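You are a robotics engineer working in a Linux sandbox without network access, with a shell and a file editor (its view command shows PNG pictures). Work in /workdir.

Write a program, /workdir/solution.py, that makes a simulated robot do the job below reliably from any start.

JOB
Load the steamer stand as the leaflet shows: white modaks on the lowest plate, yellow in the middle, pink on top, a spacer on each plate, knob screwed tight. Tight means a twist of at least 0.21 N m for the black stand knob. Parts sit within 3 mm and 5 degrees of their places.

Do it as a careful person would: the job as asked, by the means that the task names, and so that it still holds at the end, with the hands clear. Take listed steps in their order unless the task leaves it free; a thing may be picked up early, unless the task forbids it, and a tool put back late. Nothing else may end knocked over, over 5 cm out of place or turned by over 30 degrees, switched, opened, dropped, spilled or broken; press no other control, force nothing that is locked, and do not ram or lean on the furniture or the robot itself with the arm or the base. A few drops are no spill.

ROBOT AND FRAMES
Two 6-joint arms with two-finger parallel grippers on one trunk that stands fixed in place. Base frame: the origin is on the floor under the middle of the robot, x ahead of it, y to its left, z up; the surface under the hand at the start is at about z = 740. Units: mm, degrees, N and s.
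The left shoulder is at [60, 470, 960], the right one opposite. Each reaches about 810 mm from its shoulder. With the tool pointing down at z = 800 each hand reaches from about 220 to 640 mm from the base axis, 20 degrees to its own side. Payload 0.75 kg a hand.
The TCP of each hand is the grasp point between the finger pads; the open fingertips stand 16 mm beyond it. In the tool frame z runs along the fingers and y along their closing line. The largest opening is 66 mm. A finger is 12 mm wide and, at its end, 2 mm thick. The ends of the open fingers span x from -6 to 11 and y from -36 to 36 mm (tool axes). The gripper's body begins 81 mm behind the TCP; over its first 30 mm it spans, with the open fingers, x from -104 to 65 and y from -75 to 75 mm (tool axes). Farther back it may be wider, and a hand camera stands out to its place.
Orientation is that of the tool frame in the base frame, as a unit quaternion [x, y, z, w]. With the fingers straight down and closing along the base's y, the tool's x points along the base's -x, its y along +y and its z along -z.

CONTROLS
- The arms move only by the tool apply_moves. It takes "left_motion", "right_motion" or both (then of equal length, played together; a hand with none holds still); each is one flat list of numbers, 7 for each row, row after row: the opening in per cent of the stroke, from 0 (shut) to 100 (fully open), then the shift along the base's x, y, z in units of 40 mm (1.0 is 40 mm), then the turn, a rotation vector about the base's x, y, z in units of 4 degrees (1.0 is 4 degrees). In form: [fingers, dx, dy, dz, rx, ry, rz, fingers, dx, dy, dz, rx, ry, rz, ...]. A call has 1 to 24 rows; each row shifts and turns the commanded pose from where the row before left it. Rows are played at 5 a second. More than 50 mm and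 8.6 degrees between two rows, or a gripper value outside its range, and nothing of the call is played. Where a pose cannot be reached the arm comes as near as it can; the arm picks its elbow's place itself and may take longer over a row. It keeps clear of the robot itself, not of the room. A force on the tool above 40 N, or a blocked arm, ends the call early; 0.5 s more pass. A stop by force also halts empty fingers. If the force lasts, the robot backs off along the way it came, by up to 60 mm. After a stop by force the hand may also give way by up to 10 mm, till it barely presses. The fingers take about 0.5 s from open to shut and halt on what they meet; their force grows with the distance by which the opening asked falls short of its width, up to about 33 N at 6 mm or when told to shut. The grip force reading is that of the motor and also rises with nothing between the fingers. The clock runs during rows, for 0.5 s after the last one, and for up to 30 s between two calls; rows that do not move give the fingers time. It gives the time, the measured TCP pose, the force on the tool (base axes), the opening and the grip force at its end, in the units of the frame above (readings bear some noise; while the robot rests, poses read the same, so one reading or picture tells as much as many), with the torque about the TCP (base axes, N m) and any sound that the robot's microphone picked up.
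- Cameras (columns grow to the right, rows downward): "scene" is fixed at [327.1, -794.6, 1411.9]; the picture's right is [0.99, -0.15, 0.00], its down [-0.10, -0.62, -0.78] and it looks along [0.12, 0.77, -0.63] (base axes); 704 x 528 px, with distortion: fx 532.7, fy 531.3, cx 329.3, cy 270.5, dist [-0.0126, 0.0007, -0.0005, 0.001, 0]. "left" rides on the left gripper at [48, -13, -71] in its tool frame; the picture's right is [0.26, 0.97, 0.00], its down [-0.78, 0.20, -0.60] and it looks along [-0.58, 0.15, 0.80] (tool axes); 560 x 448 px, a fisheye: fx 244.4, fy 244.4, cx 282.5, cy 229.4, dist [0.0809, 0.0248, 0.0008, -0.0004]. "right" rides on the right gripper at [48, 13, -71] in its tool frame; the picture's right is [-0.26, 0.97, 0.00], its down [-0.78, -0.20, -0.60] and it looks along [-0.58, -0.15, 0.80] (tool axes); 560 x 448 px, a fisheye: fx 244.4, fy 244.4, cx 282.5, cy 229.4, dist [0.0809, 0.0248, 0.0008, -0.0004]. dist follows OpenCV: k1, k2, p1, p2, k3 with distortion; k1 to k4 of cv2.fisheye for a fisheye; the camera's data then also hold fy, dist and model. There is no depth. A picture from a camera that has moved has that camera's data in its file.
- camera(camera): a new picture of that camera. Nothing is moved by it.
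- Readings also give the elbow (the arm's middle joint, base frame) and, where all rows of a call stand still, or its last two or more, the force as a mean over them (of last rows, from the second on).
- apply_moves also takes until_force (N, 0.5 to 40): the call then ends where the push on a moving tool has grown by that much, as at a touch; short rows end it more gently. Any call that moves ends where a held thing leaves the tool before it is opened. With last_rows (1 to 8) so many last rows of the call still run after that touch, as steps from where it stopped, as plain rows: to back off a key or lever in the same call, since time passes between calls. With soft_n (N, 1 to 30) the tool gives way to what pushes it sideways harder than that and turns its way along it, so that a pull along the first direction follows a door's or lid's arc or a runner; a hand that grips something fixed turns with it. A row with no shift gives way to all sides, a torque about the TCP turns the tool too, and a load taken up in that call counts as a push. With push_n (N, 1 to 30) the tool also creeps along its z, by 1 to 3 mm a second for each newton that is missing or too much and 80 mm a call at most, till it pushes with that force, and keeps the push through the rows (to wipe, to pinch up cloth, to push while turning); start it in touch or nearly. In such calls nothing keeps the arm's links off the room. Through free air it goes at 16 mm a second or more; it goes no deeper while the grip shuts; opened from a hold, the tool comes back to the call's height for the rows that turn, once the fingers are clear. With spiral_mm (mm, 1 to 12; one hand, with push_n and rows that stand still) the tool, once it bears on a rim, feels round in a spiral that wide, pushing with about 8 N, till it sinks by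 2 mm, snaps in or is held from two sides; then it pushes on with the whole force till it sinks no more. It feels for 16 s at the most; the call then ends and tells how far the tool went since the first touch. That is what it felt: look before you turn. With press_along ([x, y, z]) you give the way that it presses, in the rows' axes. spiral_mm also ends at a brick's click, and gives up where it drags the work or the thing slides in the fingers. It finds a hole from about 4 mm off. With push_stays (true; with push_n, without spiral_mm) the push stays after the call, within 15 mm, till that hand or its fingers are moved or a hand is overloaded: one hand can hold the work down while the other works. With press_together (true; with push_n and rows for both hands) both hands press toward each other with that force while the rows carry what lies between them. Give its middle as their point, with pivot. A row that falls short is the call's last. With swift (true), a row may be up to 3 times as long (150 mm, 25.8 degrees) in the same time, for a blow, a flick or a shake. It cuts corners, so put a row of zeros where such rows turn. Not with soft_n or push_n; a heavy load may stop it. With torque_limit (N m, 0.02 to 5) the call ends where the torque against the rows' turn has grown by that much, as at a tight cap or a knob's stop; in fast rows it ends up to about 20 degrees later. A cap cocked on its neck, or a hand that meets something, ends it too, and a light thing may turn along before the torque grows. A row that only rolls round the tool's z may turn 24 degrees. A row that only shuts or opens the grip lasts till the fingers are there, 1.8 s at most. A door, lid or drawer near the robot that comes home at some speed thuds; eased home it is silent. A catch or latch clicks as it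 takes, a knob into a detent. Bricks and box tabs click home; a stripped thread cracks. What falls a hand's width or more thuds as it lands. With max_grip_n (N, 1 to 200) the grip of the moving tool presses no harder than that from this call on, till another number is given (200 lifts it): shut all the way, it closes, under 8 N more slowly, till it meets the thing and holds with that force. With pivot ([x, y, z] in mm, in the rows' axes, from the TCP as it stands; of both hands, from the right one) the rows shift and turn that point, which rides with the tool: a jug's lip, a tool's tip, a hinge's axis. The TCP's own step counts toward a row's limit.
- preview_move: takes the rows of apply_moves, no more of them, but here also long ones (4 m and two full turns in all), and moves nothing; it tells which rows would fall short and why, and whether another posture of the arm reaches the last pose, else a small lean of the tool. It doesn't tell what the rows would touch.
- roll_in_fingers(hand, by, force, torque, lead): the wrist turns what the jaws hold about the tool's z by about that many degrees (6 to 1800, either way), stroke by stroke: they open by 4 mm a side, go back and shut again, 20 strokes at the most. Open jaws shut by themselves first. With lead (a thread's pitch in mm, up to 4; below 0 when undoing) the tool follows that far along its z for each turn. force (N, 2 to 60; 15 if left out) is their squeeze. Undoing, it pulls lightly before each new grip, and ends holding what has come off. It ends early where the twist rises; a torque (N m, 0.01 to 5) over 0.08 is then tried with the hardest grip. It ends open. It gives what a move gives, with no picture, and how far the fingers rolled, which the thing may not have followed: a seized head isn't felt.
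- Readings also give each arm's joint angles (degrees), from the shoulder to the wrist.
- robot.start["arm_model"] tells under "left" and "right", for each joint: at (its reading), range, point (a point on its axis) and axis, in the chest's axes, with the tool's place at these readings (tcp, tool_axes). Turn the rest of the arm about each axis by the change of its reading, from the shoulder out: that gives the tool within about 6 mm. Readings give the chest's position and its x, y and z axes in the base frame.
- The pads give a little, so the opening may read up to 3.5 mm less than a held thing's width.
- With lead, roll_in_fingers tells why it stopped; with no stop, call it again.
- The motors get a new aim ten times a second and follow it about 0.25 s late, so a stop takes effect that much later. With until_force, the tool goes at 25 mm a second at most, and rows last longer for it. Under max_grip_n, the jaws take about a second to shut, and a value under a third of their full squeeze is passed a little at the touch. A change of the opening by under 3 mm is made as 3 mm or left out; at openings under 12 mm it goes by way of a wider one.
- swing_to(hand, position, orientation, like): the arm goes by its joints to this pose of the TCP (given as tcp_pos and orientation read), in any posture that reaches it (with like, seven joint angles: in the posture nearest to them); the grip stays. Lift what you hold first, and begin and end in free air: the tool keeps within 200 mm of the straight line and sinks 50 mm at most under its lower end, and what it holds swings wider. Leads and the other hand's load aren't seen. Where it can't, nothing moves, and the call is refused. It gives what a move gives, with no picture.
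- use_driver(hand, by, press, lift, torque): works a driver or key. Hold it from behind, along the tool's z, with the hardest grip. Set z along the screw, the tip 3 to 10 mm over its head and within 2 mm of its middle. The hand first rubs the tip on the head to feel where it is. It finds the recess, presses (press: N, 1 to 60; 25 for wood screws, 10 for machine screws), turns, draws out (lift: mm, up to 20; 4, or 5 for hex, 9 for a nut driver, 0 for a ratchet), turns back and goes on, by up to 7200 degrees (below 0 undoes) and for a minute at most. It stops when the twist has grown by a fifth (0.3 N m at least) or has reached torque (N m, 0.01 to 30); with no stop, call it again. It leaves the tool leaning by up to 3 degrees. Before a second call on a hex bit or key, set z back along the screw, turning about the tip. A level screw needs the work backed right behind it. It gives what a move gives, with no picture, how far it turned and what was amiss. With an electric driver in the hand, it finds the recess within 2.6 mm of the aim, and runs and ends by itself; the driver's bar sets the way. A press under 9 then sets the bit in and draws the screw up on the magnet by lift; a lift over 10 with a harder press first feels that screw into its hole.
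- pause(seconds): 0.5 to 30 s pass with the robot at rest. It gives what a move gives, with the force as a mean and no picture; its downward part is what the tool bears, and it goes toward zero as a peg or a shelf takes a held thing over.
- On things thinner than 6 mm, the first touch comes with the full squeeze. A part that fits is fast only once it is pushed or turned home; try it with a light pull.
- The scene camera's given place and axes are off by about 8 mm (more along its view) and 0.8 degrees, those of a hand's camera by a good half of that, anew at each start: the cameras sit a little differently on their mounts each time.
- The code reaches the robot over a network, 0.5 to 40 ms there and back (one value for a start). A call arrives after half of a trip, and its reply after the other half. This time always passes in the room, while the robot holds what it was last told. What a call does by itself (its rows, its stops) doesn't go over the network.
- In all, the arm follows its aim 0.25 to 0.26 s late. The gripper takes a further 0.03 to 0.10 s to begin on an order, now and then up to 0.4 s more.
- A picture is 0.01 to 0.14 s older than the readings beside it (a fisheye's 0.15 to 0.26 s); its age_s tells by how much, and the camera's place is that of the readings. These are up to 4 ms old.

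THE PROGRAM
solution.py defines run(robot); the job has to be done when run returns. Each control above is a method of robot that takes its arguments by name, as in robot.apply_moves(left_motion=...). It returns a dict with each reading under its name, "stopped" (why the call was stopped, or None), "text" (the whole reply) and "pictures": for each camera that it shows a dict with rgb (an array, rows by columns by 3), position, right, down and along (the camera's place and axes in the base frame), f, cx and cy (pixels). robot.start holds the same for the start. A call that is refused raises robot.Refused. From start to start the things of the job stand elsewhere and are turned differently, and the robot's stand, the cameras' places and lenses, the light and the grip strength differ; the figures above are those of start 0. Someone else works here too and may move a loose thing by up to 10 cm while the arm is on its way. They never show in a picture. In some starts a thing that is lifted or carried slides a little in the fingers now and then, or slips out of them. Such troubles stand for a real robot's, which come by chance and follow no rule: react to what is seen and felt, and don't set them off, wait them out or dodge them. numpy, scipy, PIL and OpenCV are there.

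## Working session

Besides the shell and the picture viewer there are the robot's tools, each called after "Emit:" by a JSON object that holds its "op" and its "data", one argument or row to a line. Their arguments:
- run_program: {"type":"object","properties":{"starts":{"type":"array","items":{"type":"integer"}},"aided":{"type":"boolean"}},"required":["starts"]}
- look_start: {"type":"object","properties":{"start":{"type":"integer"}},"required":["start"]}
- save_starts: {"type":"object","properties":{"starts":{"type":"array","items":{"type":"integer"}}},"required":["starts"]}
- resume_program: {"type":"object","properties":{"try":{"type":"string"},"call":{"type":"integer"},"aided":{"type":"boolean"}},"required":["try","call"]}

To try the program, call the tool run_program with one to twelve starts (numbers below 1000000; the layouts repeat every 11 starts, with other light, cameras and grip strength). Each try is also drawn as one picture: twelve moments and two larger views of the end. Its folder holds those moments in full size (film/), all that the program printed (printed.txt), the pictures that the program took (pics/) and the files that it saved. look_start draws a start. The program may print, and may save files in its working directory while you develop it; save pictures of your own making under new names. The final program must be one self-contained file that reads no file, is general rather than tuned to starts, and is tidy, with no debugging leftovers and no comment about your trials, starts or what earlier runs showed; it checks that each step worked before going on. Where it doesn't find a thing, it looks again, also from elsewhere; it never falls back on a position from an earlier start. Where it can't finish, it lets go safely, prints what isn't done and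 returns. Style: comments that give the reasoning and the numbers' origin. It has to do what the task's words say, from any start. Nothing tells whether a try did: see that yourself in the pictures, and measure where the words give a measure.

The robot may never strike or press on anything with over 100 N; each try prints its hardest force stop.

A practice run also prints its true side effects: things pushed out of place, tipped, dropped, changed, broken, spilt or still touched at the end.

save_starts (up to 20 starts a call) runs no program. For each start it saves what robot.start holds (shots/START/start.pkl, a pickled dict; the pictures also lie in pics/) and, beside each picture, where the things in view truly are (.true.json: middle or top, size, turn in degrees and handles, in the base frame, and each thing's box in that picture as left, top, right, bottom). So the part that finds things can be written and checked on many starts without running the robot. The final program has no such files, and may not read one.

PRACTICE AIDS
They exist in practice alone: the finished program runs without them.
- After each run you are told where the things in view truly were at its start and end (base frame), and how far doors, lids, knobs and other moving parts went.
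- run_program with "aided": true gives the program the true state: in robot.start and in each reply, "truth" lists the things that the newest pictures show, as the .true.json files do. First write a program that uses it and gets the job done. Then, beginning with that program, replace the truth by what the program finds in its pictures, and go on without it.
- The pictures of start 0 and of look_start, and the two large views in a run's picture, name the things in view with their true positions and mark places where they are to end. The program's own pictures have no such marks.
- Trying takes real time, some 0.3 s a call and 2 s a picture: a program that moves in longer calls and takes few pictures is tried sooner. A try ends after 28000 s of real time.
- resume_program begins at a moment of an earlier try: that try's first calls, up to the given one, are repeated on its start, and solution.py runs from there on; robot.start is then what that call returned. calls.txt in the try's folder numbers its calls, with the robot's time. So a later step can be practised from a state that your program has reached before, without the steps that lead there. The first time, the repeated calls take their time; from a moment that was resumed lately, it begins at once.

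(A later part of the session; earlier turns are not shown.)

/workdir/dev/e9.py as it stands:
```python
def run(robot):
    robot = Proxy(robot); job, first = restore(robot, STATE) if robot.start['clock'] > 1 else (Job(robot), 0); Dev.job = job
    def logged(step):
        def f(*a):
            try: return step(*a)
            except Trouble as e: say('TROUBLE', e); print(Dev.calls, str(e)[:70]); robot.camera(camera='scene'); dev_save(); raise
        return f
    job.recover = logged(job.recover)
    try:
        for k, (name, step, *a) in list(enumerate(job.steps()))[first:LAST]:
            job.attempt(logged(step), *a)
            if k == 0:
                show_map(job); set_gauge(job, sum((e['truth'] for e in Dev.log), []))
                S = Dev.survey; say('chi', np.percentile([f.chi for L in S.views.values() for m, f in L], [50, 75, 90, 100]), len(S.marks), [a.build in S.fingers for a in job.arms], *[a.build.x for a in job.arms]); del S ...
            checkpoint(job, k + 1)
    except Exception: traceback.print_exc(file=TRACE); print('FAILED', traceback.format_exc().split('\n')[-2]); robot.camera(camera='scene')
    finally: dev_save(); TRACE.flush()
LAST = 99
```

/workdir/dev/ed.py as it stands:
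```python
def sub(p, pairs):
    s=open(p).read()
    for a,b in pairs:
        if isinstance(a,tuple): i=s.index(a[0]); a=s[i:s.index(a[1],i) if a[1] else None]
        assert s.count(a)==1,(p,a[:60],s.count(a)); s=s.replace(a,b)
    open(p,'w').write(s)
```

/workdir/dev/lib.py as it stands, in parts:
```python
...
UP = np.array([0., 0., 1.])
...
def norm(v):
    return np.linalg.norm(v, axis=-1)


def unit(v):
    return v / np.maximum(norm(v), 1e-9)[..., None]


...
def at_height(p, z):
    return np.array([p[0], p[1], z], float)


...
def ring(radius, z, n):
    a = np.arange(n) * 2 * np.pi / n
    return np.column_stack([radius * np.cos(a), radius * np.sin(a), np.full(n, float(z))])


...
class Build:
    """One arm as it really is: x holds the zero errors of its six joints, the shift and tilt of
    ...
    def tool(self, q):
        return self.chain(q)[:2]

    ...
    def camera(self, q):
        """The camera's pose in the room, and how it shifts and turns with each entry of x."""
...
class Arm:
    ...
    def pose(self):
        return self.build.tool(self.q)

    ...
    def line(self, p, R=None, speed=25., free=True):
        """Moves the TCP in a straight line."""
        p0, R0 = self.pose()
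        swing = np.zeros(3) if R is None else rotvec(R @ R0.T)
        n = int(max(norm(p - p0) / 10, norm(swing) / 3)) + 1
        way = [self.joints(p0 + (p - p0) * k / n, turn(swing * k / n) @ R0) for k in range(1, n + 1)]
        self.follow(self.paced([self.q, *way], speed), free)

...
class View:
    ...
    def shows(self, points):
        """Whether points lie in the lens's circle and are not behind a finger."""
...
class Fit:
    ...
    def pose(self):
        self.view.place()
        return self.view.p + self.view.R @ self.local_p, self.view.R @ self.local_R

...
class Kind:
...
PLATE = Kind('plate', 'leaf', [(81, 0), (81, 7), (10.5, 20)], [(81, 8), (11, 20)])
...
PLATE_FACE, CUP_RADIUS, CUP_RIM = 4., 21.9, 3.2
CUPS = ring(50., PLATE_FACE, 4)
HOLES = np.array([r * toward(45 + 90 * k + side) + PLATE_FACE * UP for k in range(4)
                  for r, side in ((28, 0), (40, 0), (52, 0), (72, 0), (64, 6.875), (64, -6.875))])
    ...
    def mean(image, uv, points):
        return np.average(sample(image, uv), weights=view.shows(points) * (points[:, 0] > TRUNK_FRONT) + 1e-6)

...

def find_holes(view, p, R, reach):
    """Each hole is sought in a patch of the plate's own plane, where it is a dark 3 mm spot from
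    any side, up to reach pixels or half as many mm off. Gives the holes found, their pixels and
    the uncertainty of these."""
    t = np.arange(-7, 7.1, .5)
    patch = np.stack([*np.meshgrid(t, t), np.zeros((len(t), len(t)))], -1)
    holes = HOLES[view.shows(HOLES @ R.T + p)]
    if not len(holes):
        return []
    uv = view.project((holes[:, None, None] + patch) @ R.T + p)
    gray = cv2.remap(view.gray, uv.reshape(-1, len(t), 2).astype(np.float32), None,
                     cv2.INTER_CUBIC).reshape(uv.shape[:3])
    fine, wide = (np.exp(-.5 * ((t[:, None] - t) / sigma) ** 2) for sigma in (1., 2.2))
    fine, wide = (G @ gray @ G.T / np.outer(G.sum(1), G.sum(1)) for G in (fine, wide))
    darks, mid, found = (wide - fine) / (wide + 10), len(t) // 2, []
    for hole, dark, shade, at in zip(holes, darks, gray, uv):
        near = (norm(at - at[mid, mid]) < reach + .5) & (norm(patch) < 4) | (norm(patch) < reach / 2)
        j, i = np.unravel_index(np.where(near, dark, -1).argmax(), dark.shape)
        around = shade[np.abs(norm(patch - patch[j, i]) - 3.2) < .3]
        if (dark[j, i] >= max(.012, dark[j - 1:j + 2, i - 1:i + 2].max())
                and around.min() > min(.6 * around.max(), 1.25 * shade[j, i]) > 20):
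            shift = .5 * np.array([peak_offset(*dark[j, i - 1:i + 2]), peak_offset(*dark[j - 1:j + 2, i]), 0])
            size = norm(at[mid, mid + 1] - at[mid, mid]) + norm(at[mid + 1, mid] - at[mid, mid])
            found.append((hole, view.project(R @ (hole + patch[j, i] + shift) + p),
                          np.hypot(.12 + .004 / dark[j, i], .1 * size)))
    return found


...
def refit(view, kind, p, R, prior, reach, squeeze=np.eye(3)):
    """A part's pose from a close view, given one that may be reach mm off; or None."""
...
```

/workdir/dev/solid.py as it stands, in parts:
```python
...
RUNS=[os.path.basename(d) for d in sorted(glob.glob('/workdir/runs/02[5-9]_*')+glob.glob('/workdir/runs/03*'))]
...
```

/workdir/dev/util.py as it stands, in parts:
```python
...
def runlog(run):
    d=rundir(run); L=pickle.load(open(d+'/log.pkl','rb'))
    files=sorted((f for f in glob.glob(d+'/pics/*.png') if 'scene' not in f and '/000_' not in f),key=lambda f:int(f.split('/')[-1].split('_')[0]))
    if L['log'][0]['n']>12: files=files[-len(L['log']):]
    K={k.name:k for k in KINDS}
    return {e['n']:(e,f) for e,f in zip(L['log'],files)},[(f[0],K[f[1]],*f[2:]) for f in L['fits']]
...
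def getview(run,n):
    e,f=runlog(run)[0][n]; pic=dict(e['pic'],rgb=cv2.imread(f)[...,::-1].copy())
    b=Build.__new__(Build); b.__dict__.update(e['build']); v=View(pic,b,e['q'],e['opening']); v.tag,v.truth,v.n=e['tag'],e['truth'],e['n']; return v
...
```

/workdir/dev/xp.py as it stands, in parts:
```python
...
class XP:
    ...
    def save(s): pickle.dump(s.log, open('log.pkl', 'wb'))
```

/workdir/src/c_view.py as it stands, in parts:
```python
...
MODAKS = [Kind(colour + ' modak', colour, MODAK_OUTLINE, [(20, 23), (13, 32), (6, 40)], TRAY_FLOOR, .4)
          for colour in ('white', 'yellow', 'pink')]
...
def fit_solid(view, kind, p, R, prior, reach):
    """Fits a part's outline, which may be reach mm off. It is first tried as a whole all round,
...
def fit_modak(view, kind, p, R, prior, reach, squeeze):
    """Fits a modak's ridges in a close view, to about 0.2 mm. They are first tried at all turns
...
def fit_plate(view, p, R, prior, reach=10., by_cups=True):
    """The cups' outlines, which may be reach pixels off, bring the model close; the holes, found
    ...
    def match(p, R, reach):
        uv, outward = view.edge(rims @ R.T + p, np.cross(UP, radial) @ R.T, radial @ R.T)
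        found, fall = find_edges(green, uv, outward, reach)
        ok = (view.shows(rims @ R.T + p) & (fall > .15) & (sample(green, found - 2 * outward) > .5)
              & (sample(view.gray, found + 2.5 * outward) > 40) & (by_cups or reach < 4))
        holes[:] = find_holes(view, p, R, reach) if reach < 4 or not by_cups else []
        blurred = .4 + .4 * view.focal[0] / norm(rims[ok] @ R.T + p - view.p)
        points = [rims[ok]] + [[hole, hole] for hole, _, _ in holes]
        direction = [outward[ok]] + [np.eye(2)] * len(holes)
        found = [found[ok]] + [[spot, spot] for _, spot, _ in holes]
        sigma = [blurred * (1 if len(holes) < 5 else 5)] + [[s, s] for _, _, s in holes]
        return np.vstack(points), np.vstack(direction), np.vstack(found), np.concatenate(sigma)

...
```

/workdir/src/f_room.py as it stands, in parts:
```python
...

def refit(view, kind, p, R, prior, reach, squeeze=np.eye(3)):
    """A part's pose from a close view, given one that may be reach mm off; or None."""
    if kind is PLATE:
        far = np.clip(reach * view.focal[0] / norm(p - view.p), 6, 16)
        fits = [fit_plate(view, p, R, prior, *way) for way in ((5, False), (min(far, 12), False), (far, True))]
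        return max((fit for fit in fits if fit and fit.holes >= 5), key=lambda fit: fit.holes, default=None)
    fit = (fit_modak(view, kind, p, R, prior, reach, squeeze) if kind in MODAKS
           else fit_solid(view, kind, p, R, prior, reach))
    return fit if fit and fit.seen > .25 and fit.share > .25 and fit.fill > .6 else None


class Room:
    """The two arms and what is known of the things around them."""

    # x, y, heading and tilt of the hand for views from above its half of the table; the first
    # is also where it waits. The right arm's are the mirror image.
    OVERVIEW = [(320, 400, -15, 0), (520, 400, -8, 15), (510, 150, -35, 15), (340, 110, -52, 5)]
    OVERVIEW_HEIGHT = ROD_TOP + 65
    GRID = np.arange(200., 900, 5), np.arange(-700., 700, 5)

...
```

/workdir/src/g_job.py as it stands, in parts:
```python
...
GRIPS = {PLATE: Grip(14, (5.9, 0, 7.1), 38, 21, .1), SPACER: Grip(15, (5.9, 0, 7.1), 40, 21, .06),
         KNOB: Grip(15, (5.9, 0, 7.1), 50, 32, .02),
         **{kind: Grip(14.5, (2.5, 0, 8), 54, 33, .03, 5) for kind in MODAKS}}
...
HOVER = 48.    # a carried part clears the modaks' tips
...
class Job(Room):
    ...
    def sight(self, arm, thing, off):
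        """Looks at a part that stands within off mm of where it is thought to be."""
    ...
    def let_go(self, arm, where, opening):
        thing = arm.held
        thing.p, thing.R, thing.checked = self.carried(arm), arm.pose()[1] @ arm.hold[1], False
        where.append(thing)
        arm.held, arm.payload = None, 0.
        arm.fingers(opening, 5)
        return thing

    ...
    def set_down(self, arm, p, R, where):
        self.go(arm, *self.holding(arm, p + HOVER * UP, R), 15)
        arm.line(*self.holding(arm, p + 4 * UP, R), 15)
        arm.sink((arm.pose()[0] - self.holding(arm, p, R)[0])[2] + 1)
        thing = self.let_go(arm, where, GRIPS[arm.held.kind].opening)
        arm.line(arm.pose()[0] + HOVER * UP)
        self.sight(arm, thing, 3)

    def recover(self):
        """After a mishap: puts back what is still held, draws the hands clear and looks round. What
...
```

```bash
cd /workdir; cat > dev/flat.py <<'EOF'
import sys,inspect; sys.path.insert(0,'/workdir/dev')
from solid import *
import lib
runs=[r for r in RUNS if r[:3] in ('027','028','029','030','031')]
def flatcases():
    out=[]
    for r in runs:
        try: L,F=runlog(r)
        except Exception: continue
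        hover=None
        for f in F:
            if f[1] is PLATE and f[0] in L and (f[6].startswith('check_hold') or f[6].startswith('sight<take')):
                if f[5]==9: hover=f; first=True; continue
                if f[6].startswith('sight') and first or f[6]=='check_hold<take': out.append((r,f))
                first=False
    return out
def ev(C):
    rows=[]
    for r,f in C:
        v=getview(r,f[0]); fit=lib.refit(v,*f[1:6]); ahead=unit(at_height(f[2]-v.p,0))
        e=fit.pose()[0]-f[2] if fit else np.full(3,np.nan)
        rows.append((f[6].startswith('sight'),((v.p-f[2])@f[3])[2],e@ahead,e@np.cross(UP,ahead),e[2],fit.holes if fit else 0))
    A=np.array(rows)
    for s in (1,0):
        B=A[A[:,0]==s]; ok=B[:,5]>0; print('sight' if s else 'hold ',len(B),'nofit',(~ok).sum(),'mean',B[ok,2:5].mean(0),'sd',B[ok,2:5].std(0),'max',np.abs(B[ok,2:5]).max(0),'holes',np.percentile(B[ok,5],[0,5,25,50]),'cam z',np.percentile(B[:,1],[0,10,50,100]))
    return A
if __name__=='__main__':
    C=flatcases(); A=ev(C); np.save('/tmp/flat0.npy',A)
EOF
./build.sh dev/z_dev.py dev/e9.py; time python3 dev/flat.py
cat > /tmp/p.py <<'EOF'
import sys; sys.path.insert(0,'dev')
from ed import sub
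sub('src/c_view.py',[
('''def find_holes(view, p, R, reach):''','''def open_holes(view, p, R):
    """The holes that a view can show: not too flat, and not behind the hub or a cup's ring."""
    rays = unit((view.p - p) @ R - HOLES)
    way = HOLES + rays / np.maximum(rays[:, 2:], .01) * np.arange(1., 17)[:, None, None]
    ring_gap, hub_gap = norm(way[:3, :, None, :2] - CUPS[:, :2]).min((0, 2)), norm(way[..., :2]).min(0)
    return HOLES[(rays[:, 2] > .15) & (ring_gap > CUP_RADIUS + 2) & (hub_gap > 11) & view.shows(HOLES @ R.T + p)]


def find_holes(view, p, R, reach):'''),
("    holes = HOLES[view.shows(HOLES @ R.T + p)]\n","    holes = open_holes(view, p, R)\n"),
])
EOF
python3 /tmp/p.py; ./build.sh dev/z_dev.py dev/e9.py; python3 dev/flat.py
```

```text
sight 105 nofit 3 mean [-0.13  0.01 -0.01] sd [0.4  0.38 0.3 ] max [2.82 1.98 1.34] holes [ 5.    7.05 11.   12.  ] cam z [18.68 25.73 31.15 45.64]
hold  97 nofit 0 mean [-0.01  0.08  0.1 ] sd [0.37 0.13 0.34] max [2.11 0.64 2.45] holes [ 5.  8. 12. 14.] cam z [18.45 26.22 31.52 45.72]
sight 105 nofit 5 mean [-0.09  0.03  0.  ] sd [0.29 0.33 0.28] max [1.08 1.41 0.92] holes [ 5.  8. 11. 12.] cam z [18.68 25.73 31.15 45.64]
hold  97 nofit 0 mean [0.02 0.08 0.09] sd [0.31 0.11 0.33] max [1.02 0.33 2.45] holes [ 5.   7.8 12.  14. ] cam z [18.45 26.22 31.52 45.72]
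real	0m24.128s
user	0m24.119s
sys	0m0.099s
```

```bash
cd /workdir; cat > /tmp/p.py <<'EOF'
import sys; sys.path.insert(0,'dev')
from ed import sub
sub('src/c_view.py',[
("(1 if len(holes) < 5 else 5)","(1 if by_cups and len(holes) < 5 else 5)"),
])
sub('src/f_room.py',[
(('def refit(','class Room'),'''def refit(view, kind, p, R, prior, reach, squeeze=np.eye(3)):
    """A part's pose from a close view, given one that may be reach mm off; or None. Between the
    fingers only a plate's nearest six holes may show, and a modak lies in deep shade."""
    distance = norm(p - view.p)
    if kind is PLATE:
        far, least = np.clip(reach * view.focal[0] / distance, 6, 16), 5 if len(open_holes(view, p, R)) > 7 else 4
        fits = [fit_plate(view, p, R, prior, *way) for way in ((5, False), (min(far, 12), False), (far, True))]
        return max((fit for fit in fits if fit and fit.holes >= least), key=lambda fit: fit.holes, default=None)
    if kind in MODAKS:
        fit, least = fit_modak(view, kind, p, R, prior, reach, squeeze), .6 if distance > 118 else .2
    else:
        fit, least = fit_solid(view, kind, p, R, prior, reach), .6
    return fit if fit and fit.seen > .25 and fit.share > .25 and fit.fill > least else None


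'''),
])
EOF
python3 /tmp/p.py; ./build.sh dev/z_dev.py dev/e9.py; python3 dev/flat.py; cat > /tmp/a.py <<'EOF'
import sys,collections; sys.path.insert(0,'/workdir/dev')
from util import *
D=collections.defaultdict(list)
for r in [d.split('/')[-1] for d in sorted(glob.glob('/workdir/runs/03*'))]:
    L,F=runlog(r)
    for f in F:
        if f[1] in MODAKS and f[0] in L:
            e=L[f[0]][0]; b=Build.__new__(Build); b.__dict__.update(e['build']); D[f[6].split('<')[0],f[5]].append(norm(b.camera(e['q'])[0]-f[2]))
for k in D: print(k,np.percentile(D[k],[0,5,50,95,100]))
for n in (93,160,188,217,219,126,121,124):
    L,F=runlog('031_start42'); f=[f for f in F if f[0]==n][0]; v=getview('031_start42',n); fit=refit(v,*f[1:6]); print(n,len(open_holes(v,f[2],f[3])),fit and (fit.holes,fit.pose()[0]-f[2]))
EOF
python3 /tmp/a.py
```

```text
sight 105 nofit 0 mean [-0.09  0.02  0.01] sd [0.28 0.33 0.28] max [1.08 1.41 0.92] holes [ 4.  5. 10. 12.] cam z [18.68 25.73 31.15 45.64]
hold  97 nofit 0 mean [0.02 0.08 0.09] sd [0.31 0.11 0.33] max [1.02 0.33 2.45] holes [ 5.   7.8 12.  14. ] cam z [18.45 26.22 31.52 45.72]
('sight', 9) [121.53 129.74 148.06 160.98 162.96]
('sight', 4.5) [ 90.99  94.68 104.57 114.91 115.68]
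('check_hold', 6) [ 90.04  95.6  106.16 116.28 118.27]
('see_modak', 5) [120.45 130.38 150.65 163.41 166.39]
('sight', 6) [135.27 135.34 136.04 137.17 137.3 ]
93 6 (np.int64(4), array([ 0.27, -0.01,  0.38]))
160 6 (np.int64(4), array([ 0.02,  0.43, -0.14]))
188 6 (np.int64(5), array([-1.06,  0.11, -0.71]))
217 6 (np.int64(4), array([ 0.15, -0.12,  0.29]))
219 6 None
126 6 None
121 6 (np.int64(4), array([-0.12,  0.27, -0.03]))
124 6 (np.int64(5), array([ 0.12, -0.64,  0.16]))
```

```bash
cd /workdir; cat > /tmp/p.py <<'EOF'
import sys; sys.path.insert(0,'dev')
from ed import sub
sub('src/f_room.py',[
(('def refit(','class Room'),'''def refit(view, kind, p, R, prior, reach, squeeze=np.eye(3)):
    """A part's pose from a close view, given one that may be reach mm off; or None. Between the
    fingers only a plate's nearest six holes may show, and a modak's colour is lost in the shade."""
    if kind is PLATE:
        far = np.clip(reach * view.focal[0] / norm(p - view.p), 6, 16)
        fits = [fit_plate(view, p, R, prior, *way) for way in ((5, False), (min(far, 12), False), (far, True))]
        least = 5 if len(open_holes(view, p, R)) > 7 else 4
        return max((fit for fit in fits if fit and fit.holes >= least), key=lambda fit: fit.holes, default=None)
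    fit = (fit_modak(view, kind, p, R, prior, reach, squeeze) if kind in MODAKS
           else fit_solid(view, kind, p, R, prior, reach))
    least = .2 if kind in MODAKS and norm(p - view.build.tool(view.q)[0]) < 40 else .6
    return fit if fit and fit.seen > .25 and fit.share > .25 and fit.fill > least else None


'''),
])
sub('src/g_job.py',[
('''        thing = self.let_go(arm, where, GRIPS[arm.held.kind].opening)
        arm.line(arm.pose()[0] + HOVER * UP)
        self.sight(arm, thing, 3)
''','''        thing = self.let_go(arm, where, GRIPS[arm.held.kind].opening)
        thing.p = at_height(thing.p, p[2])
        arm.line(arm.pose()[0] + HOVER * UP)
        self.sight(arm, thing, 6)
'''),
])
EOF
python3 /tmp/p.py; ./build.sh dev/z_dev.py dev/e9.py; cat > /tmp/a.py <<'EOF'
import sys,collections; sys.path.insert(0,'/workdir/dev')
from util import *
for n in (210,234,302,332,408):
    L,F=runlog('031_start39'); f=[f for f in F if f[0]==n][0]; v=getview('031_start39',n); fit=refit(v,*f[1:6]); print(n,norm(f[2]-v.build.tool(v.q)[0]),fit and (fit.fill,fit.pose()[0]-f[2]))
EOF
python3 /tmp/a.py
```

```text
210 23.46199339738847 (np.float64(0.5259565610576832), array([-0.19, -0.41,  0.12]))
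234 22.037677437010707 (np.float64(0.5578320983149753), array([0.74, 0.03, 0.24]))
302 23.710269373796397 (np.float64(0.6016409038331724), array([ 2.52,  1.  , -1.85]))
332 23.199157957020468 (np.float64(0.5209403551416473), array([ 4.87,  0.11, -2.  ]))
408 23.17139667272502 (np.float64(0.5621045218140355), array([ 0.87, -0.08, -1.02]))
```

Emit:
{"op": "run_program", "data": {
  "starts": [45,46,47,48,49,50]
}}

```text
start 45: the program ran to its end; ended at 1549 s after 777 calls; force stops 0; side effects: none; picture: runs/032_start45/film.png
truly, at the start (base frame, mm): steamer stand foot middle [581.0, -140.0, 840.0], turned -92.0 degrees; steamer plate middle [461.0, 67.0, 750.0], turned -101.0 degrees; brass spacer middle [468.0, 220.0, 756.0], turned 160.0 degrees; white modak middle [446.0, -463.0, 764.0], turned -15.0 degrees; white modak middle [443.0, -319.0, 764.0], turned -89.0 degrees; white modak middle [659.0, -315.0, 764.0], turned -116.0 degrees; white modak middle [660.0, -387.0, 764.0], turned -79.0 degrees; steamer plate middle [671.0, 102.0, 750.0], turned -78.0 degrees; brass spacer middle [377.0, 275.0, 756.0], turned -149.0 degrees; yellow modak middle [662.0, -459.0, 764.0], turned -42.0 degrees; yellow modak middle [588.0, -389.0, 764.0], turned 170.0 degrees; yellow modak middle [518.0, -462.0, 764.0], turned 96.0 degrees; yellow modak middle [587.0, -317.0, 764.0], turned 133.0 degrees; steamer plate middle [666.0, 368.0, 750.0], turned 107.0 degrees; brass spacer middle [519.0, 235.0, 756.0], turned 156.0 degrees; pink modak middle [515.0, -318.0, 764.0], turned 22.0 degrees
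truly, at the end (base frame, mm): steamer stand foot middle [316.0, -21.0, 840.0], turned -64.0 degrees; steamer plate middle [316.0, -21.0, 780.0], turned -124.0 degrees; white modak middle [268.0, -29.0, 794.0], turned -167.0 degrees; white modak middle [327.0, -69.0, 794.0], turned 83.0 degrees; steamer plate middle [316.0, -22.0, 884.0], turned -125.0 degrees; brass spacer middle [316.0, -22.0, 910.0], turned -153.0 degrees; yellow modak middle [326.0, -72.0, 845.0], turned -166.0 degrees; yellow modak middle [267.0, -32.0, 846.0], turned -96.0 degrees; yellow modak middle [367.0, -13.0, 846.0], turned -71.0 degrees; steamer plate middle [316.0, -22.0, 832.0], turned 57.0 degrees; pink modak middle [267.0, -31.0, 897.0], turned 8.0 degrees; pink modak middle [324.0, -71.0, 897.0], turned 147.0 degrees; pink modak middle [308.0, 28.0, 897.0], turned 171.0 degrees; pink modak middle [366.0, -12.0, 897.0], turned 127.0 degrees; black stand knob middle [316.0, -21.0, 939.0], turned -121.0 degrees; steel tray with a banana leaf middle [552.0, -389.0, 744.0], turned -89.0 degrees

start 46: the program ran to its end; ended at 1556 s after 781 calls; force stops 0; side effects: none; picture: runs/032_start46/film.png
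truly, at the start (base frame, mm): steamer stand foot middle [448.0, -67.0, 840.0], turned 160.0 degrees; steamer plate middle [458.0, 172.0, 750.0], turned -87.0 degrees; brass spacer middle [407.0, 404.0, 756.0], turned 109.0 degrees; white modak middle [450.0, -427.0, 764.0], turned -18.0 degrees; white modak middle [455.0, -283.0, 764.0], turned -92.0 degrees; white modak middle [671.0, -290.0, 764.0], turned -119.0 degrees; white modak middle [668.0, -362.0, 764.0], turned -82.0 degrees; steamer plate middle [689.0, 114.0, 750.0], turned -75.0 degrees; brass spacer middle [520.0, 390.0, 756.0], turned -3.0 degrees; yellow modak middle [666.0, -434.0, 764.0], turned -45.0 degrees; yellow modak middle [596.0, -360.0, 764.0], turned 167.0 degrees; yellow modak middle [522.0, -429.0, 764.0], turned 93.0 degrees; yellow modak middle [599.0, -288.0, 764.0], turned 130.0 degrees; steamer plate middle [758.0, 330.0, 750.0], turned -79.0 degrees; brass spacer middle [462.0, 327.0, 756.0], turned -130.0 degrees; pink modak middle [527.0, -285.0, 764.0], turned 19.0 degrees
truly, at the end (base frame, mm): steamer stand foot middle [312.0, -21.0, 840.0], turned 152.0 degrees; steamer plate middle [312.0, -21.0, 780.0], turned 149.0 degrees; white modak middle [263.0, -33.0, 794.0], turned 158.0 degrees; white modak middle [324.0, -69.0, 794.0], turned -15.0 degrees; steamer plate middle [312.0, -21.0, 884.0], turned -122.0 degrees; brass spacer middle [312.0, -21.0, 910.0], turned -40.0 degrees; yellow modak middle [267.0, -41.0, 846.0], turned 39.0 degrees; yellow modak middle [333.0, -66.0, 846.0], turned 8.0 degrees; steamer plate middle [312.0, -21.0, 832.0], turned 159.0 degrees; pink modak middle [323.0, -70.0, 897.0], turned 96.0 degrees; pink modak middle [263.0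, -32.0, 897.0], turned 38.0 degrees; pink modak middle [300.0, 28.0, 897.0], turned 179.0 degrees; pink modak middle [360.0, -10.0, 897.0], turned 123.0 degrees; black stand knob middle [312.0, -21.0, 939.0], turned -121.0 degrees; steel tray with a banana leaf middle [560.0, -358.0, 744.0], turned -92.0 degrees

start 47: the program ran to its end; ended at 1632 s after 805 calls; force stops 0; side effects: none; picture: runs/032_start47/film.png
truly, at the start (base frame, mm): steamer stand foot middle [594.0, -87.0, 840.0], turned 85.0 degrees; steamer plate middle [431.0, 99.0, 750.0], turned -84.0 degrees; brass spacer middle [272.0, 172.0, 756.0], turned -163.0 degrees; white modak middle [470.0, -439.0, 764.0], turned 2.0 degrees; white modak middle [425.0, -303.0, 764.0], turned -72.0 degrees; white modak middle [631.0, -236.0, 764.0], turned -99.0 degrees; white modak middle [653.0, -304.0, 764.0], turned -62.0 degrees; steamer plate middle [689.0, 116.0, 750.0], turned -86.0 degrees; brass spacer middle [412.0, 291.0, 756.0], turned -117.0 degrees; yellow modak middle [675.0, -372.0, 764.0], turned -25.0 degrees; yellow modak middle [585.0, -326.0, 764.0], turned -173.0 degrees; yellow modak middle [538.0, -417.0, 764.0], turned 113.0 degrees; yellow modak middle [562.0, -258.0, 764.0], turned 150.0 degrees; steamer plate middle [626.0, 376.0, 750.0], turned -86.0 degrees; brass spacer middle [509.0, 327.0, 756.0], turned -164.0 degrees; pink modak middle [494.0, -280.0, 764.0], turned 39.0 degrees
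truly, at the end (base frame, mm): steamer stand foot middle [312.0, -23.0, 840.0], turned 106.0 degrees; steamer plate middle [313.0, -23.0, 780.0], turned 150.0 degrees; white modak middle [265.0, -37.0, 794.0], turned -175.0 degrees; white modak middle [325.0, -71.0, 794.0], turned 80.0 degrees; steamer plate middle [312.0, -23.0, 884.0], turned -125.0 degrees; yellow modak middle [321.0, -72.0, 846.0], turned -95.0 degrees; yellow modak middle [262.0, -32.0, 846.0], turned -80.0 degrees; yellow modak middle [362.0, -15.0, 846.0], turned -72.0 degrees; steamer plate middle [312.0, -23.0, 832.0], turned -125.0 degrees; brass spacer middle [312.0, -23.0, 910.0], turned -141.0 degrees; pink modak middle [304.0, 26.0, 897.0], turned -70.0 degrees; pink modak middle [262.0, -31.0, 897.0], turned 75.0 degrees; pink modak middle [321.0, -72.0, 897.0], turned 73.0 degrees; pink modak middle [361.0, -15.0, 897.0], turned 145.0 degrees; black stand knob middle [312.0, -23.0, 939.0], turned -24.0 degrees; steel tray with a banana leaf middle [550.0, -337.0, 744.0], turned -72.0 degrees
64 the plate is not where it was
147 the spacer is not in the fingers as it should be

start 48: the program ran to its end; ended at 1540 s after 754 calls; force stops 0; side effects: none; picture: runs/032_start48/film.png
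truly, at the start (base frame, mm): steamer stand foot middle [529.0, -82.0, 840.0], turned 57.0 degrees; steamer plate middle [410.0, 126.0, 750.0], turned -90.0 degrees; brass spacer middle [479.0, 320.0, 756.0], turned 104.0 degrees; white modak middle [484.0, -390.0, 764.0], turned -16.0 degrees; white modak middle [483.0, -246.0, 764.0], turned -90.0 degrees; white modak middle [699.0, -245.0, 764.0], turned -117.0 degrees; white modak middle [699.0, -317.0, 764.0], turned -80.0 degrees; steamer plate middle [616.0, 159.0, 750.0], turned -78.0 degrees; brass spacer middle [427.0, 244.0, 756.0], turned -132.0 degrees; yellow modak middle [700.0, -389.0, 764.0], turned -43.0 degrees; yellow modak middle [627.0, -317.0, 764.0], turned 169.0 degrees; yellow modak middle [556.0, -389.0, 764.0], turned 95.0 degrees; yellow modak middle [627.0, -245.0, 764.0], turned 132.0 degrees; steamer plate middle [754.0, 402.0, 750.0], turned -121.0 degrees; brass spacer middle [592.0, 347.0, 756.0], turned 82.0 degrees; pink modak middle [555.0, -245.0, 764.0], turned 21.0 degrees
truly, at the end (base frame, mm): steamer stand foot middle [312.0, -22.0, 840.0], turned 78.0 degrees; steamer plate middle [312.0, -21.0, 780.0], turned 158.0 degrees; white modak middle [292.0, 25.0, 794.0], turned 42.0 degrees; white modak middle [266.0, -40.0, 794.0], turned 50.0 degrees; white modak middle [332.0, -66.0, 794.0], turned -9.0 degrees; steamer plate middle [313.0, -22.0, 832.0], turned 150.0 degrees; yellow modak middle [299.0, 27.0, 846.0], turned -56.0 degrees; yellow modak middle [325.0, -70.0, 846.0], turned -161.0 degrees; yellow modak middle [263.0, -36.0, 846.0], turned -91.0 degrees; yellow modak middle [361.0, -10.0, 846.0], turned -79.0 degrees; steamer plate middle [312.0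, -22.0, 884.0], turned 150.0 degrees; brass spacer middle [312.0, -22.0, 910.0], turned -21.0 degrees; pink modak middle [324.0, -70.0, 897.0], turned 14.0 degrees; pink modak middle [361.0, -9.0, 897.0], turned -112.0 degrees; pink modak middle [264.0, -34.0, 897.0], turned -23.0 degrees; pink modak middle [299.0, 26.0, 897.0], turned -143.0 degrees

start 49: the program ran to its end; ended at 1571 s after 799 calls; force stops 0; side effects: none; picture: runs/032_start49/film.png
truly, at the start (base frame, mm): steamer stand foot middle [453.0, 35.0, 840.0], turned -114.0 degrees; steamer plate middle [513.0, 245.0, 750.0], turned -105.0 degrees; brass spacer middle [528.0, 527.0, 756.0], turned -122.0 degrees; white modak middle [474.0, -321.0, 764.0], turned -23.0 degrees; white modak middle [492.0, -178.0, 764.0], turned -97.0 degrees; white modak middle [706.0, -205.0, 764.0], turned -124.0 degrees; white modak middle [697.0, -277.0, 764.0], turned -87.0 degrees; steamer plate middle [737.0, 226.0, 750.0], turned -72.0 degrees; brass spacer middle [535.0, 377.0, 756.0], turned -67.0 degrees; yellow modak middle [688.0, -348.0, 764.0], turned -50.0 degrees; yellow modak middle [626.0, -268.0, 764.0], turned 162.0 degrees; yellow modak middle [545.0, -330.0, 764.0], turned 88.0 degrees; yellow modak middle [635.0, -196.0, 764.0], turned 125.0 degrees; steamer plate middle [773.0, 467.0, 750.0], turned -37.0 degrees; brass spacer middle [374.0, 381.0, 756.0], turned 3.0 degrees; pink modak middle [564.0, -187.0, 764.0], turned 14.0 degrees
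truly, at the end (base frame, mm): steamer stand foot middle [308.0, -23.0, 840.0], turned -132.0 degrees; steamer plate middle [308.0, -23.0, 780.0], turned 145.0 degrees; brass spacer middle [308.0, -24.0, 910.0], turned -177.0 degrees; white modak middle [259.0, -31.0, 794.0], turned 98.0 degrees; white modak middle [318.0, -72.0, 794.0], turned 15.0 degrees; steamer plate middle [308.0, -24.0, 884.0], turned -124.0 degrees; yellow modak middle [308.0, -73.0, 846.0], turned -143.0 degrees; yellow modak middle [258.0, -25.0, 846.0], turned -159.0 degrees; yellow modak middle [359.0, -23.0, 845.0], turned -97.0 degrees; steamer plate middle [309.0, -24.0, 832.0], turned -138.0 degrees; pink modak middle [299.0, 24.0, 897.0], turned 62.0 degrees; pink modak middle [317.0, -74.0, 897.0], turned 51.0 degrees; pink modak middle [260.0, -33.0, 897.0], turned 72.0 degrees; pink modak middle [358.0, -14.0, 897.0], turned 101.0 degrees; black stand knob middle [308.0, -23.0, 939.0], turned -175.0 degrees; steel tray with a banana leaf middle [590.0, -263.0, 744.0], turned -97.0 degrees

start 50: the program ran to its end; ended at 1566 s after 771 calls; force stops 0; side effects: none; picture: runs/032_start50/film.png
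truly, at the start (base frame, mm): steamer stand foot middle [646.0, -110.0, 840.0], turned 93.0 degrees; steamer plate middle [388.0, 36.0, 750.0], turned 47.0 degrees; brass spacer middle [370.0, 220.0, 756.0], turned -30.0 degrees; white modak middle [488.0, -421.0, 764.0], turned -12.0 degrees; white modak middle [478.0, -277.0, 764.0], turned -86.0 degrees; white modak middle [694.0, -263.0, 764.0], turned -113.0 degrees; white modak middle [698.0, -335.0, 764.0], turned -76.0 degrees; steamer plate middle [680.0, 85.0, 750.0], turned -70.0 degrees; brass spacer middle [417.0, 232.0, 756.0], turned -122.0 degrees; yellow modak middle [703.0, -406.0, 764.0], turned -39.0 degrees; yellow modak middle [627.0, -339.0, 764.0], turned 173.0 degrees; yellow modak middle [560.0, -416.0, 764.0], turned 99.0 degrees; yellow modak middle [622.0, -268.0, 764.0], turned 136.0 degrees; steamer plate middle [696.0, 284.0, 750.0], turned -54.0 degrees; pink modak middle [550.0, -272.0, 764.0], turned 25.0 degrees; pink modak middle [555.0, -344.0, 764.0], turned 62.0 degrees
truly, at the end (base frame, mm): steamer stand foot middle [309.0, -12.0, 840.0], turned 123.0 degrees; steamer plate middle [309.0, -12.0, 780.0], turned -29.0 degrees; white modak middle [261.0, -24.0, 794.0], turned 41.0 degrees; white modak middle [324.0, -59.0, 794.0], turned -14.0 degrees; steamer plate middle [309.0, -11.0, 884.0], turned -121.0 degrees; yellow modak middle [358.0, -2.0, 846.0], turned 101.0 degrees; yellow modak middle [319.0, -61.0, 846.0], turned -169.0 degrees; yellow modak middle [261.0, -22.0, 846.0], turned -100.0 degrees; steamer plate middle [309.0, -11.0, 832.0], turned -122.0 degrees; brass spacer middle [309.0, -11.0, 910.0], turned 134.0 degrees; pink modak middle [261.0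, -23.0, 897.0], turned 73.0 degrees; pink modak middle [358.0, 0.0, 897.0], turned -95.0 degrees; pink modak middle [296.0, 36.0, 897.0], turned -73.0 degrees; pink modak middle [322.0, -59.0, 897.0], turned 40.0 degrees; black stand knob middle [309.0, -12.0, 939.0], turned 22.0 degrees; steel tray with a banana leaf middle [591.0, -342.0, 744.0], turned -86.0 degrees
```

```bash
cd /workdir; grep -B5 -A12 "TROUBLE" runs/032_start47/trace.txt | grep -v "settle\|search\|fill " | cut -c1-190 | head -42; python3 dev/show.py 032_start47 64 147; cat > dev/summ.sh <<'EOF'
#!/bin/bash
# short health report of dev runs
for d in /workdir/runs/$1*; do
  echo "$(basename $d) carries $(grep -c 'carry_modak .* modak \[.* h' $d/trace.txt) sinks $(grep -c 'sink 9.0 \[' $d/trace.txt) twist $(grep 'roll ' $d/trace.txt | tail -5 | head -4 | awk '{printf "%s ", $(NF-1)}') grip $(grep shut $d/trace.txt | tail -1 | awk '{print $5}') knob $(grep '> knob_height' $d/trace.txt | awk '{printf "%.1f ", $NF}') worst $(grep placed $d/trace.txt | sed 's/.*\[\(.*\)\].*/\1/' | awk '{r=sqrt($1*$1+$2*$2); if(r>m)m=r} END {printf "%.1f", m}') nofit $(grep -c 'NO FIT' $d/trace.txt) !! $(grep -c '!!' $d/trace.txt)"
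done
EOF
chmod +x dev/summ.sh; dev/summ.sh 03
```

```text
[61 156s] thread plate 
[61 156s] bring_stand
[61 156s] set_aside plate [436.2 103.3 740. ] 
[61 156s] take left plate [436.2 103.3 740. ] h-83 t44
[64 171s]    sight<take plate NO FIT [436.2 103.3 740. ] 
[64 171s] TROUBLE the plate is not where it was
[65 171s] recover
[79 202s] thread plate 
[79 202s] bring_stand
[85 217s]    shut 7.8 23.2 q [ 25.  54.  67.  71.  37. -93.]
[95 244s] locate_rod h-120 t52
[98 251s]    rod -3.01 at -43
[100 253s]    rod -1.44 at -24
[102 256s]    rod -0.01 at -6
[102 256s]  -> locate_rod [318.1 -19.5 740. ]
[102 256s] take left plate [436.5 168.4 740. ] h7 t52
--
[145 346s]    shut 21.1 23.4 q [-30.  41. 107. -54.  68. 151.]
[147 349s]    check_hold<take spacer NO FIT [276.  176.5 789.7] 
[147 349s] TROUBLE the spacer is not in the fingers as it should be
[148 349s] recover
[149 350s]    shut 20.7 23.3 q [-30.  34. 109. -53.  72. 146.]
[153 361s]    sink 12.0 [-0.8 -0.1 -5. ] F [4.4, -1.5, 8.0]
[169 393s] thread spacer 
[169 393s] locate_rod h-90 t52
[171 399s]    rod 0.28 at -13
[173 401s]    rod -0.13 at 5
[175 404s]    rod 0.14 at 25
[175 404s]  -> locate_rod [317.8 -20.4 740. ]
[175 404s] take left spacer [277.2 171.9 740. ] h-145 t52
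032_start47 64 sight<take plate [0. 0. 0.] None balance [1.01 1.   1.  ]
032_start47 147 check_hold<take spacer [ 0.31  0.19 -1.1 ] [0.91 0.31 0.57] balance [1.01 1.   1.  ]
030_start33 carries 39 sinks 7 twist 0.41 0.44 0.56 0.56  grip 21.3 knob 6.8 -0.8  worst 2.1 nofit 6 !! 1
030_start34 carries 36 sinks 7 twist 0.40 0.38 0.48 0.48  grip 32.8 knob 6.2 -1.0  worst 1.6 nofit 2 !! 0
030_start35 carries 37 sinks 9 twist 0.40 0.42 0.53 0.56  grip 33.0 knob 7.5 0.2  worst 1.8 nofit 5 !! 0
030_start36 carries 40 sinks 7 twist 0.33 0.43 0.48 0.52  grip 32.8 knob 7.1 -0.5  worst 2.0 nofit 2 !! 0
030_start37 carries 37 sinks 7 twist 0.40 0.45 0.48 0.49  grip 32.8 knob 7.4 -0.0  worst 1.9 nofit 2 !! 0
030_start38 carries 36 sinks 7 twist 0.34 0.44 0.49 0.49  grip 32.9 knob 7.8 0.0  worst 1.9 nofit 1 !! 0
031_start39 carries 16 sinks 2 twist  grip 4.7 knob  worst 0.8 nofit 10 !! 0
031_start40 carries 37 sinks 7 twist 0.33 0.38 0.45 0.44  grip 19.9 knob 6.7 -1.5  worst 1.7 nofit 5 !! 0
031_start41 carries 39 sinks 7 twist 0.44 0.44 0.49 0.55  grip 31.6 knob 7.1 -0.1  worst 4.4 nofit 2 !! 0
031_start42 carries 36 sinks 7 twist 0.38 0.40 0.47 0.52  grip 24.6 knob 7.2 -0.0  worst 1.9 nofit 6 !! 0
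031_start43 carries 37 sinks 7 twist 0.42 0.45 0.45 0.52  grip 32.5 knob 7.6 0.5  worst 1.6 nofit 4 !! 0
031_start44 carries 39 sinks 7 twist 0.37 0.44 0.50 0.54  grip 33.2 knob 7.0 -0.5  worst 2.4 nofit 0 !! 0
032_start45 carries 36 sinks 7 twist 0.35 0.20 0.39 0.49  grip 32.9 knob 8.2 0.6  worst 1.9 nofit 2 !! 0
032_start46 carries 39 sinks 7 twist 0.38 0.40 0.45 0.46  grip 29.8 knob 8.1 0.4  worst 3.0 nofit 0 !! 0
032_start47 carries 36 sinks 7 twist 0.43 0.41 0.49 0.53  grip 23.3 knob 6.8 -0.8  worst 1.1 nofit 2 !! 0
032_start48 carries 36 sinks 7 twist 0.40 0.42 0.49 0.54  grip 32.6 knob 8.1 0.8  worst 1.7 nofit 0 !! 0
032_start49 carries 45 sinks 7 twist 0.38 0.42 0.51 0.60  grip 33.4 knob 6.2 0.4  worst 3.8 nofit 4 !! 0
032_start50 carries 36 sinks 7 twist 0.42 0.39 0.48 0.52  grip 26.1 knob 6.3 -1.0  worst 1.9 nofit 0 !! 0
```

View /workdir/v/m.png

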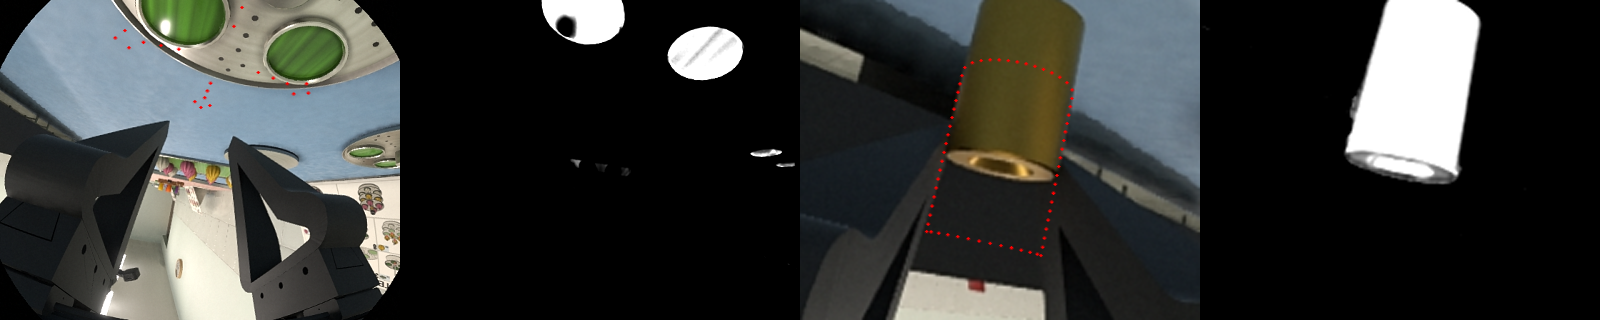

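```bash
cd /workdir; grep -E "placed" runs/032_start49/trace.txt runs/031_start41/trace.txt runs/032_start46/trace.txt | sed 's/runs.//; s/.trace.txt//' | awk '{s=$0; sub(/.*placed \[/,"",s); split(s,a," "); if (a[1]*a[1]+a[2]*a[2]>4) print}'; n=$(grep -E "placed" runs/031_start41/trace.txt | awk '{s=$0; sub(/.*placed \[/,"",s); split(s,a," "); if (a[1]*a[1]+a[2]*a[2]>16) print}' | cut -c2-4); awk -F'[][ ]' -v n=$n '$2>=n-22 && $2<=n' runs/031_start41/trace.txt | cut -c1-200
```

```text
032_start49:[187 415s]  -> placed [-1.1  2.2 -0. ] True 
032_start49:[438 908s]  -> placed [ 2.8  2.5 -0.1] True 
031_start41:[386 822s]  -> placed [ 0.9  4.3 -0.2] True 
032_start46:[239 528s]  -> placed [-2.3 -2.   0.1] True 
[365 784s]    sight<take yellow modak [ 659.5 -467.5  746.2] lean 0.4 d [ 2.1 -1.1  1.2  0.3 -0.3  9.5] seen 1.00 share 0.67 fill 1.00 
[367 790s]    settle True 1 [ 1.  -0.1  0.2 -0.1 -0.3  0.1]
[368 790s]    sight<take yellow modak [ 659.3 -467.8  746. ] lean 0.4 d [-0.2 -0.4 -0.2 -0.5  0.6  0.2] seen 1.00 share 0.65 fill 0.94 
[369 792s]    shut 35.9 7.5 q [ -6.  51.  72.  33.  37. -67.]
[371 795s]    check_hold<take yellow modak [ 660.1 -467.6  791. ] lean 2.0 d [ 0.8  0.3 -0.3 -0.4  1.5  0.1] seen 0.83 share 0.67 fill 0.96 hold [ 9.2 -0.2 21.5] 
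[374 804s]    check_hold<carry_modak yellow modak [297.1  29.4 876.4] lean 0.7 d [-0.4  0.  -0.2  0.   0.9  0.4] seen 0.88 share 0.70 fill 0.97 hold [ 9.7 -0.4 21.5] 
[374 804s]    see_plate<carry_modak plate [312.7 -18.2 821.8] lean 0.1 d [-0.9 -0.2 -1.  -0.1  0.3 -0. ] holes 18 
[376 807s]    check_hold<carry_modak yellow modak [298.6  28.9 833.3] lean 0.1 d [ 0.4 -0.2 -0.1 -0.1 -0.1  0.1] seen 0.88 share 0.71 fill 0.97 hold [ 9.4 -0.5 21.8] 
[376 807s]    see_plate<carry_modak plate [312.6 -18.1 821.9] lean 0.1 d [-0.1  0.1  0.1  0.1 -0.2  0. ] holes 13 
[382 816s]    settle False 6 [ 0.2 -0.9 -1.5  0.4 -0.3  1.5]
[386 822s]    see_plate<carry_modak plate [312.7 -17.8 821.9] lean 0.1 d [ 0.1  0.3 -0.  -0.1  0.2 -1.2] holes 20 
[386 822s]    see_modak<carry_modak yellow modak [299.7  35.  825.6] lean 0.3 d [-1.4 -0.2 -0.2 -0.1  0.2  2.7] seen 1.00 share 0.69 fill 1.00 
[386 822s]  -> placed [ 0.9  4.3 -0.2] True 
[386 822s] carry_modak yellow modak [299.7  35.  825.6] h-12 t30 h-18 t30 
[386 822s] take right yellow modak [299.7  35.  825.6] h-12 t30
```

```bash
cd /workdir && ls && wc -l src/* && cat build.sh && ls dev | head -80
```

```text
build.sh
dev
pics
runs
shots
solution.py
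src
start0
v
  216 src/a_geom.py
  179 src/b_arm.py
  517 src/c_view.py
   94 src/d_survey.py
  120 src/e_plan.py
  168 src/f_room.py
  646 src/g_job.py
   14 src/h_run.py
 1954 total
#!/bin/bash
# usage: build.sh [extra files]  -> solution.py from the library parts plus the extras
cd /workdir; cat src/[a-y]_*.py > dev/lib.py; cat dev/lib.py "$@" > solution.py; python3 -c "import ast;ast.parse(open('solution.py').read())"
arm0.py
ba.pkl
box1.py
cal1.py
cal1.txt
cal2.py
cal6.pkl
cal8.pkl
calx0.pkl
calx6.pkl
calx8.pkl
cam.py
e1.py
e10.py
e11.py
e2.py
e3.py
e4.py
e5.py
e6.py
e7.py
e8.py
e9.py
ed.py
ev.pkl
flat.py
geo1.py
grip1.py
jlib.py
kin.py
knob.py
layouts.py
lib.py
lib_old.py
mc.pkl
mc2.pkl
mkstate.py
mont.py
plate0.py
prof.pkl
ridge.py
sag1.py
sag2.py
sag3.py
show.py
solid.py
st9.py
summ.sh
t1.py
t10.py
t11.py
t12.py
t13.py
t14.py
t15.py
t16.py
t17.py
t18.py
t19.py
t2.py
t20.py
t21.py
t22.py
t23.py
t24.py
t25.py
t26.py
t27.py
t28.py
t29.py
t3.py
t30.py
t31.py
t32.py
t33.py
t34.py
t35.py
t36.py
t37.py
t38.py
```

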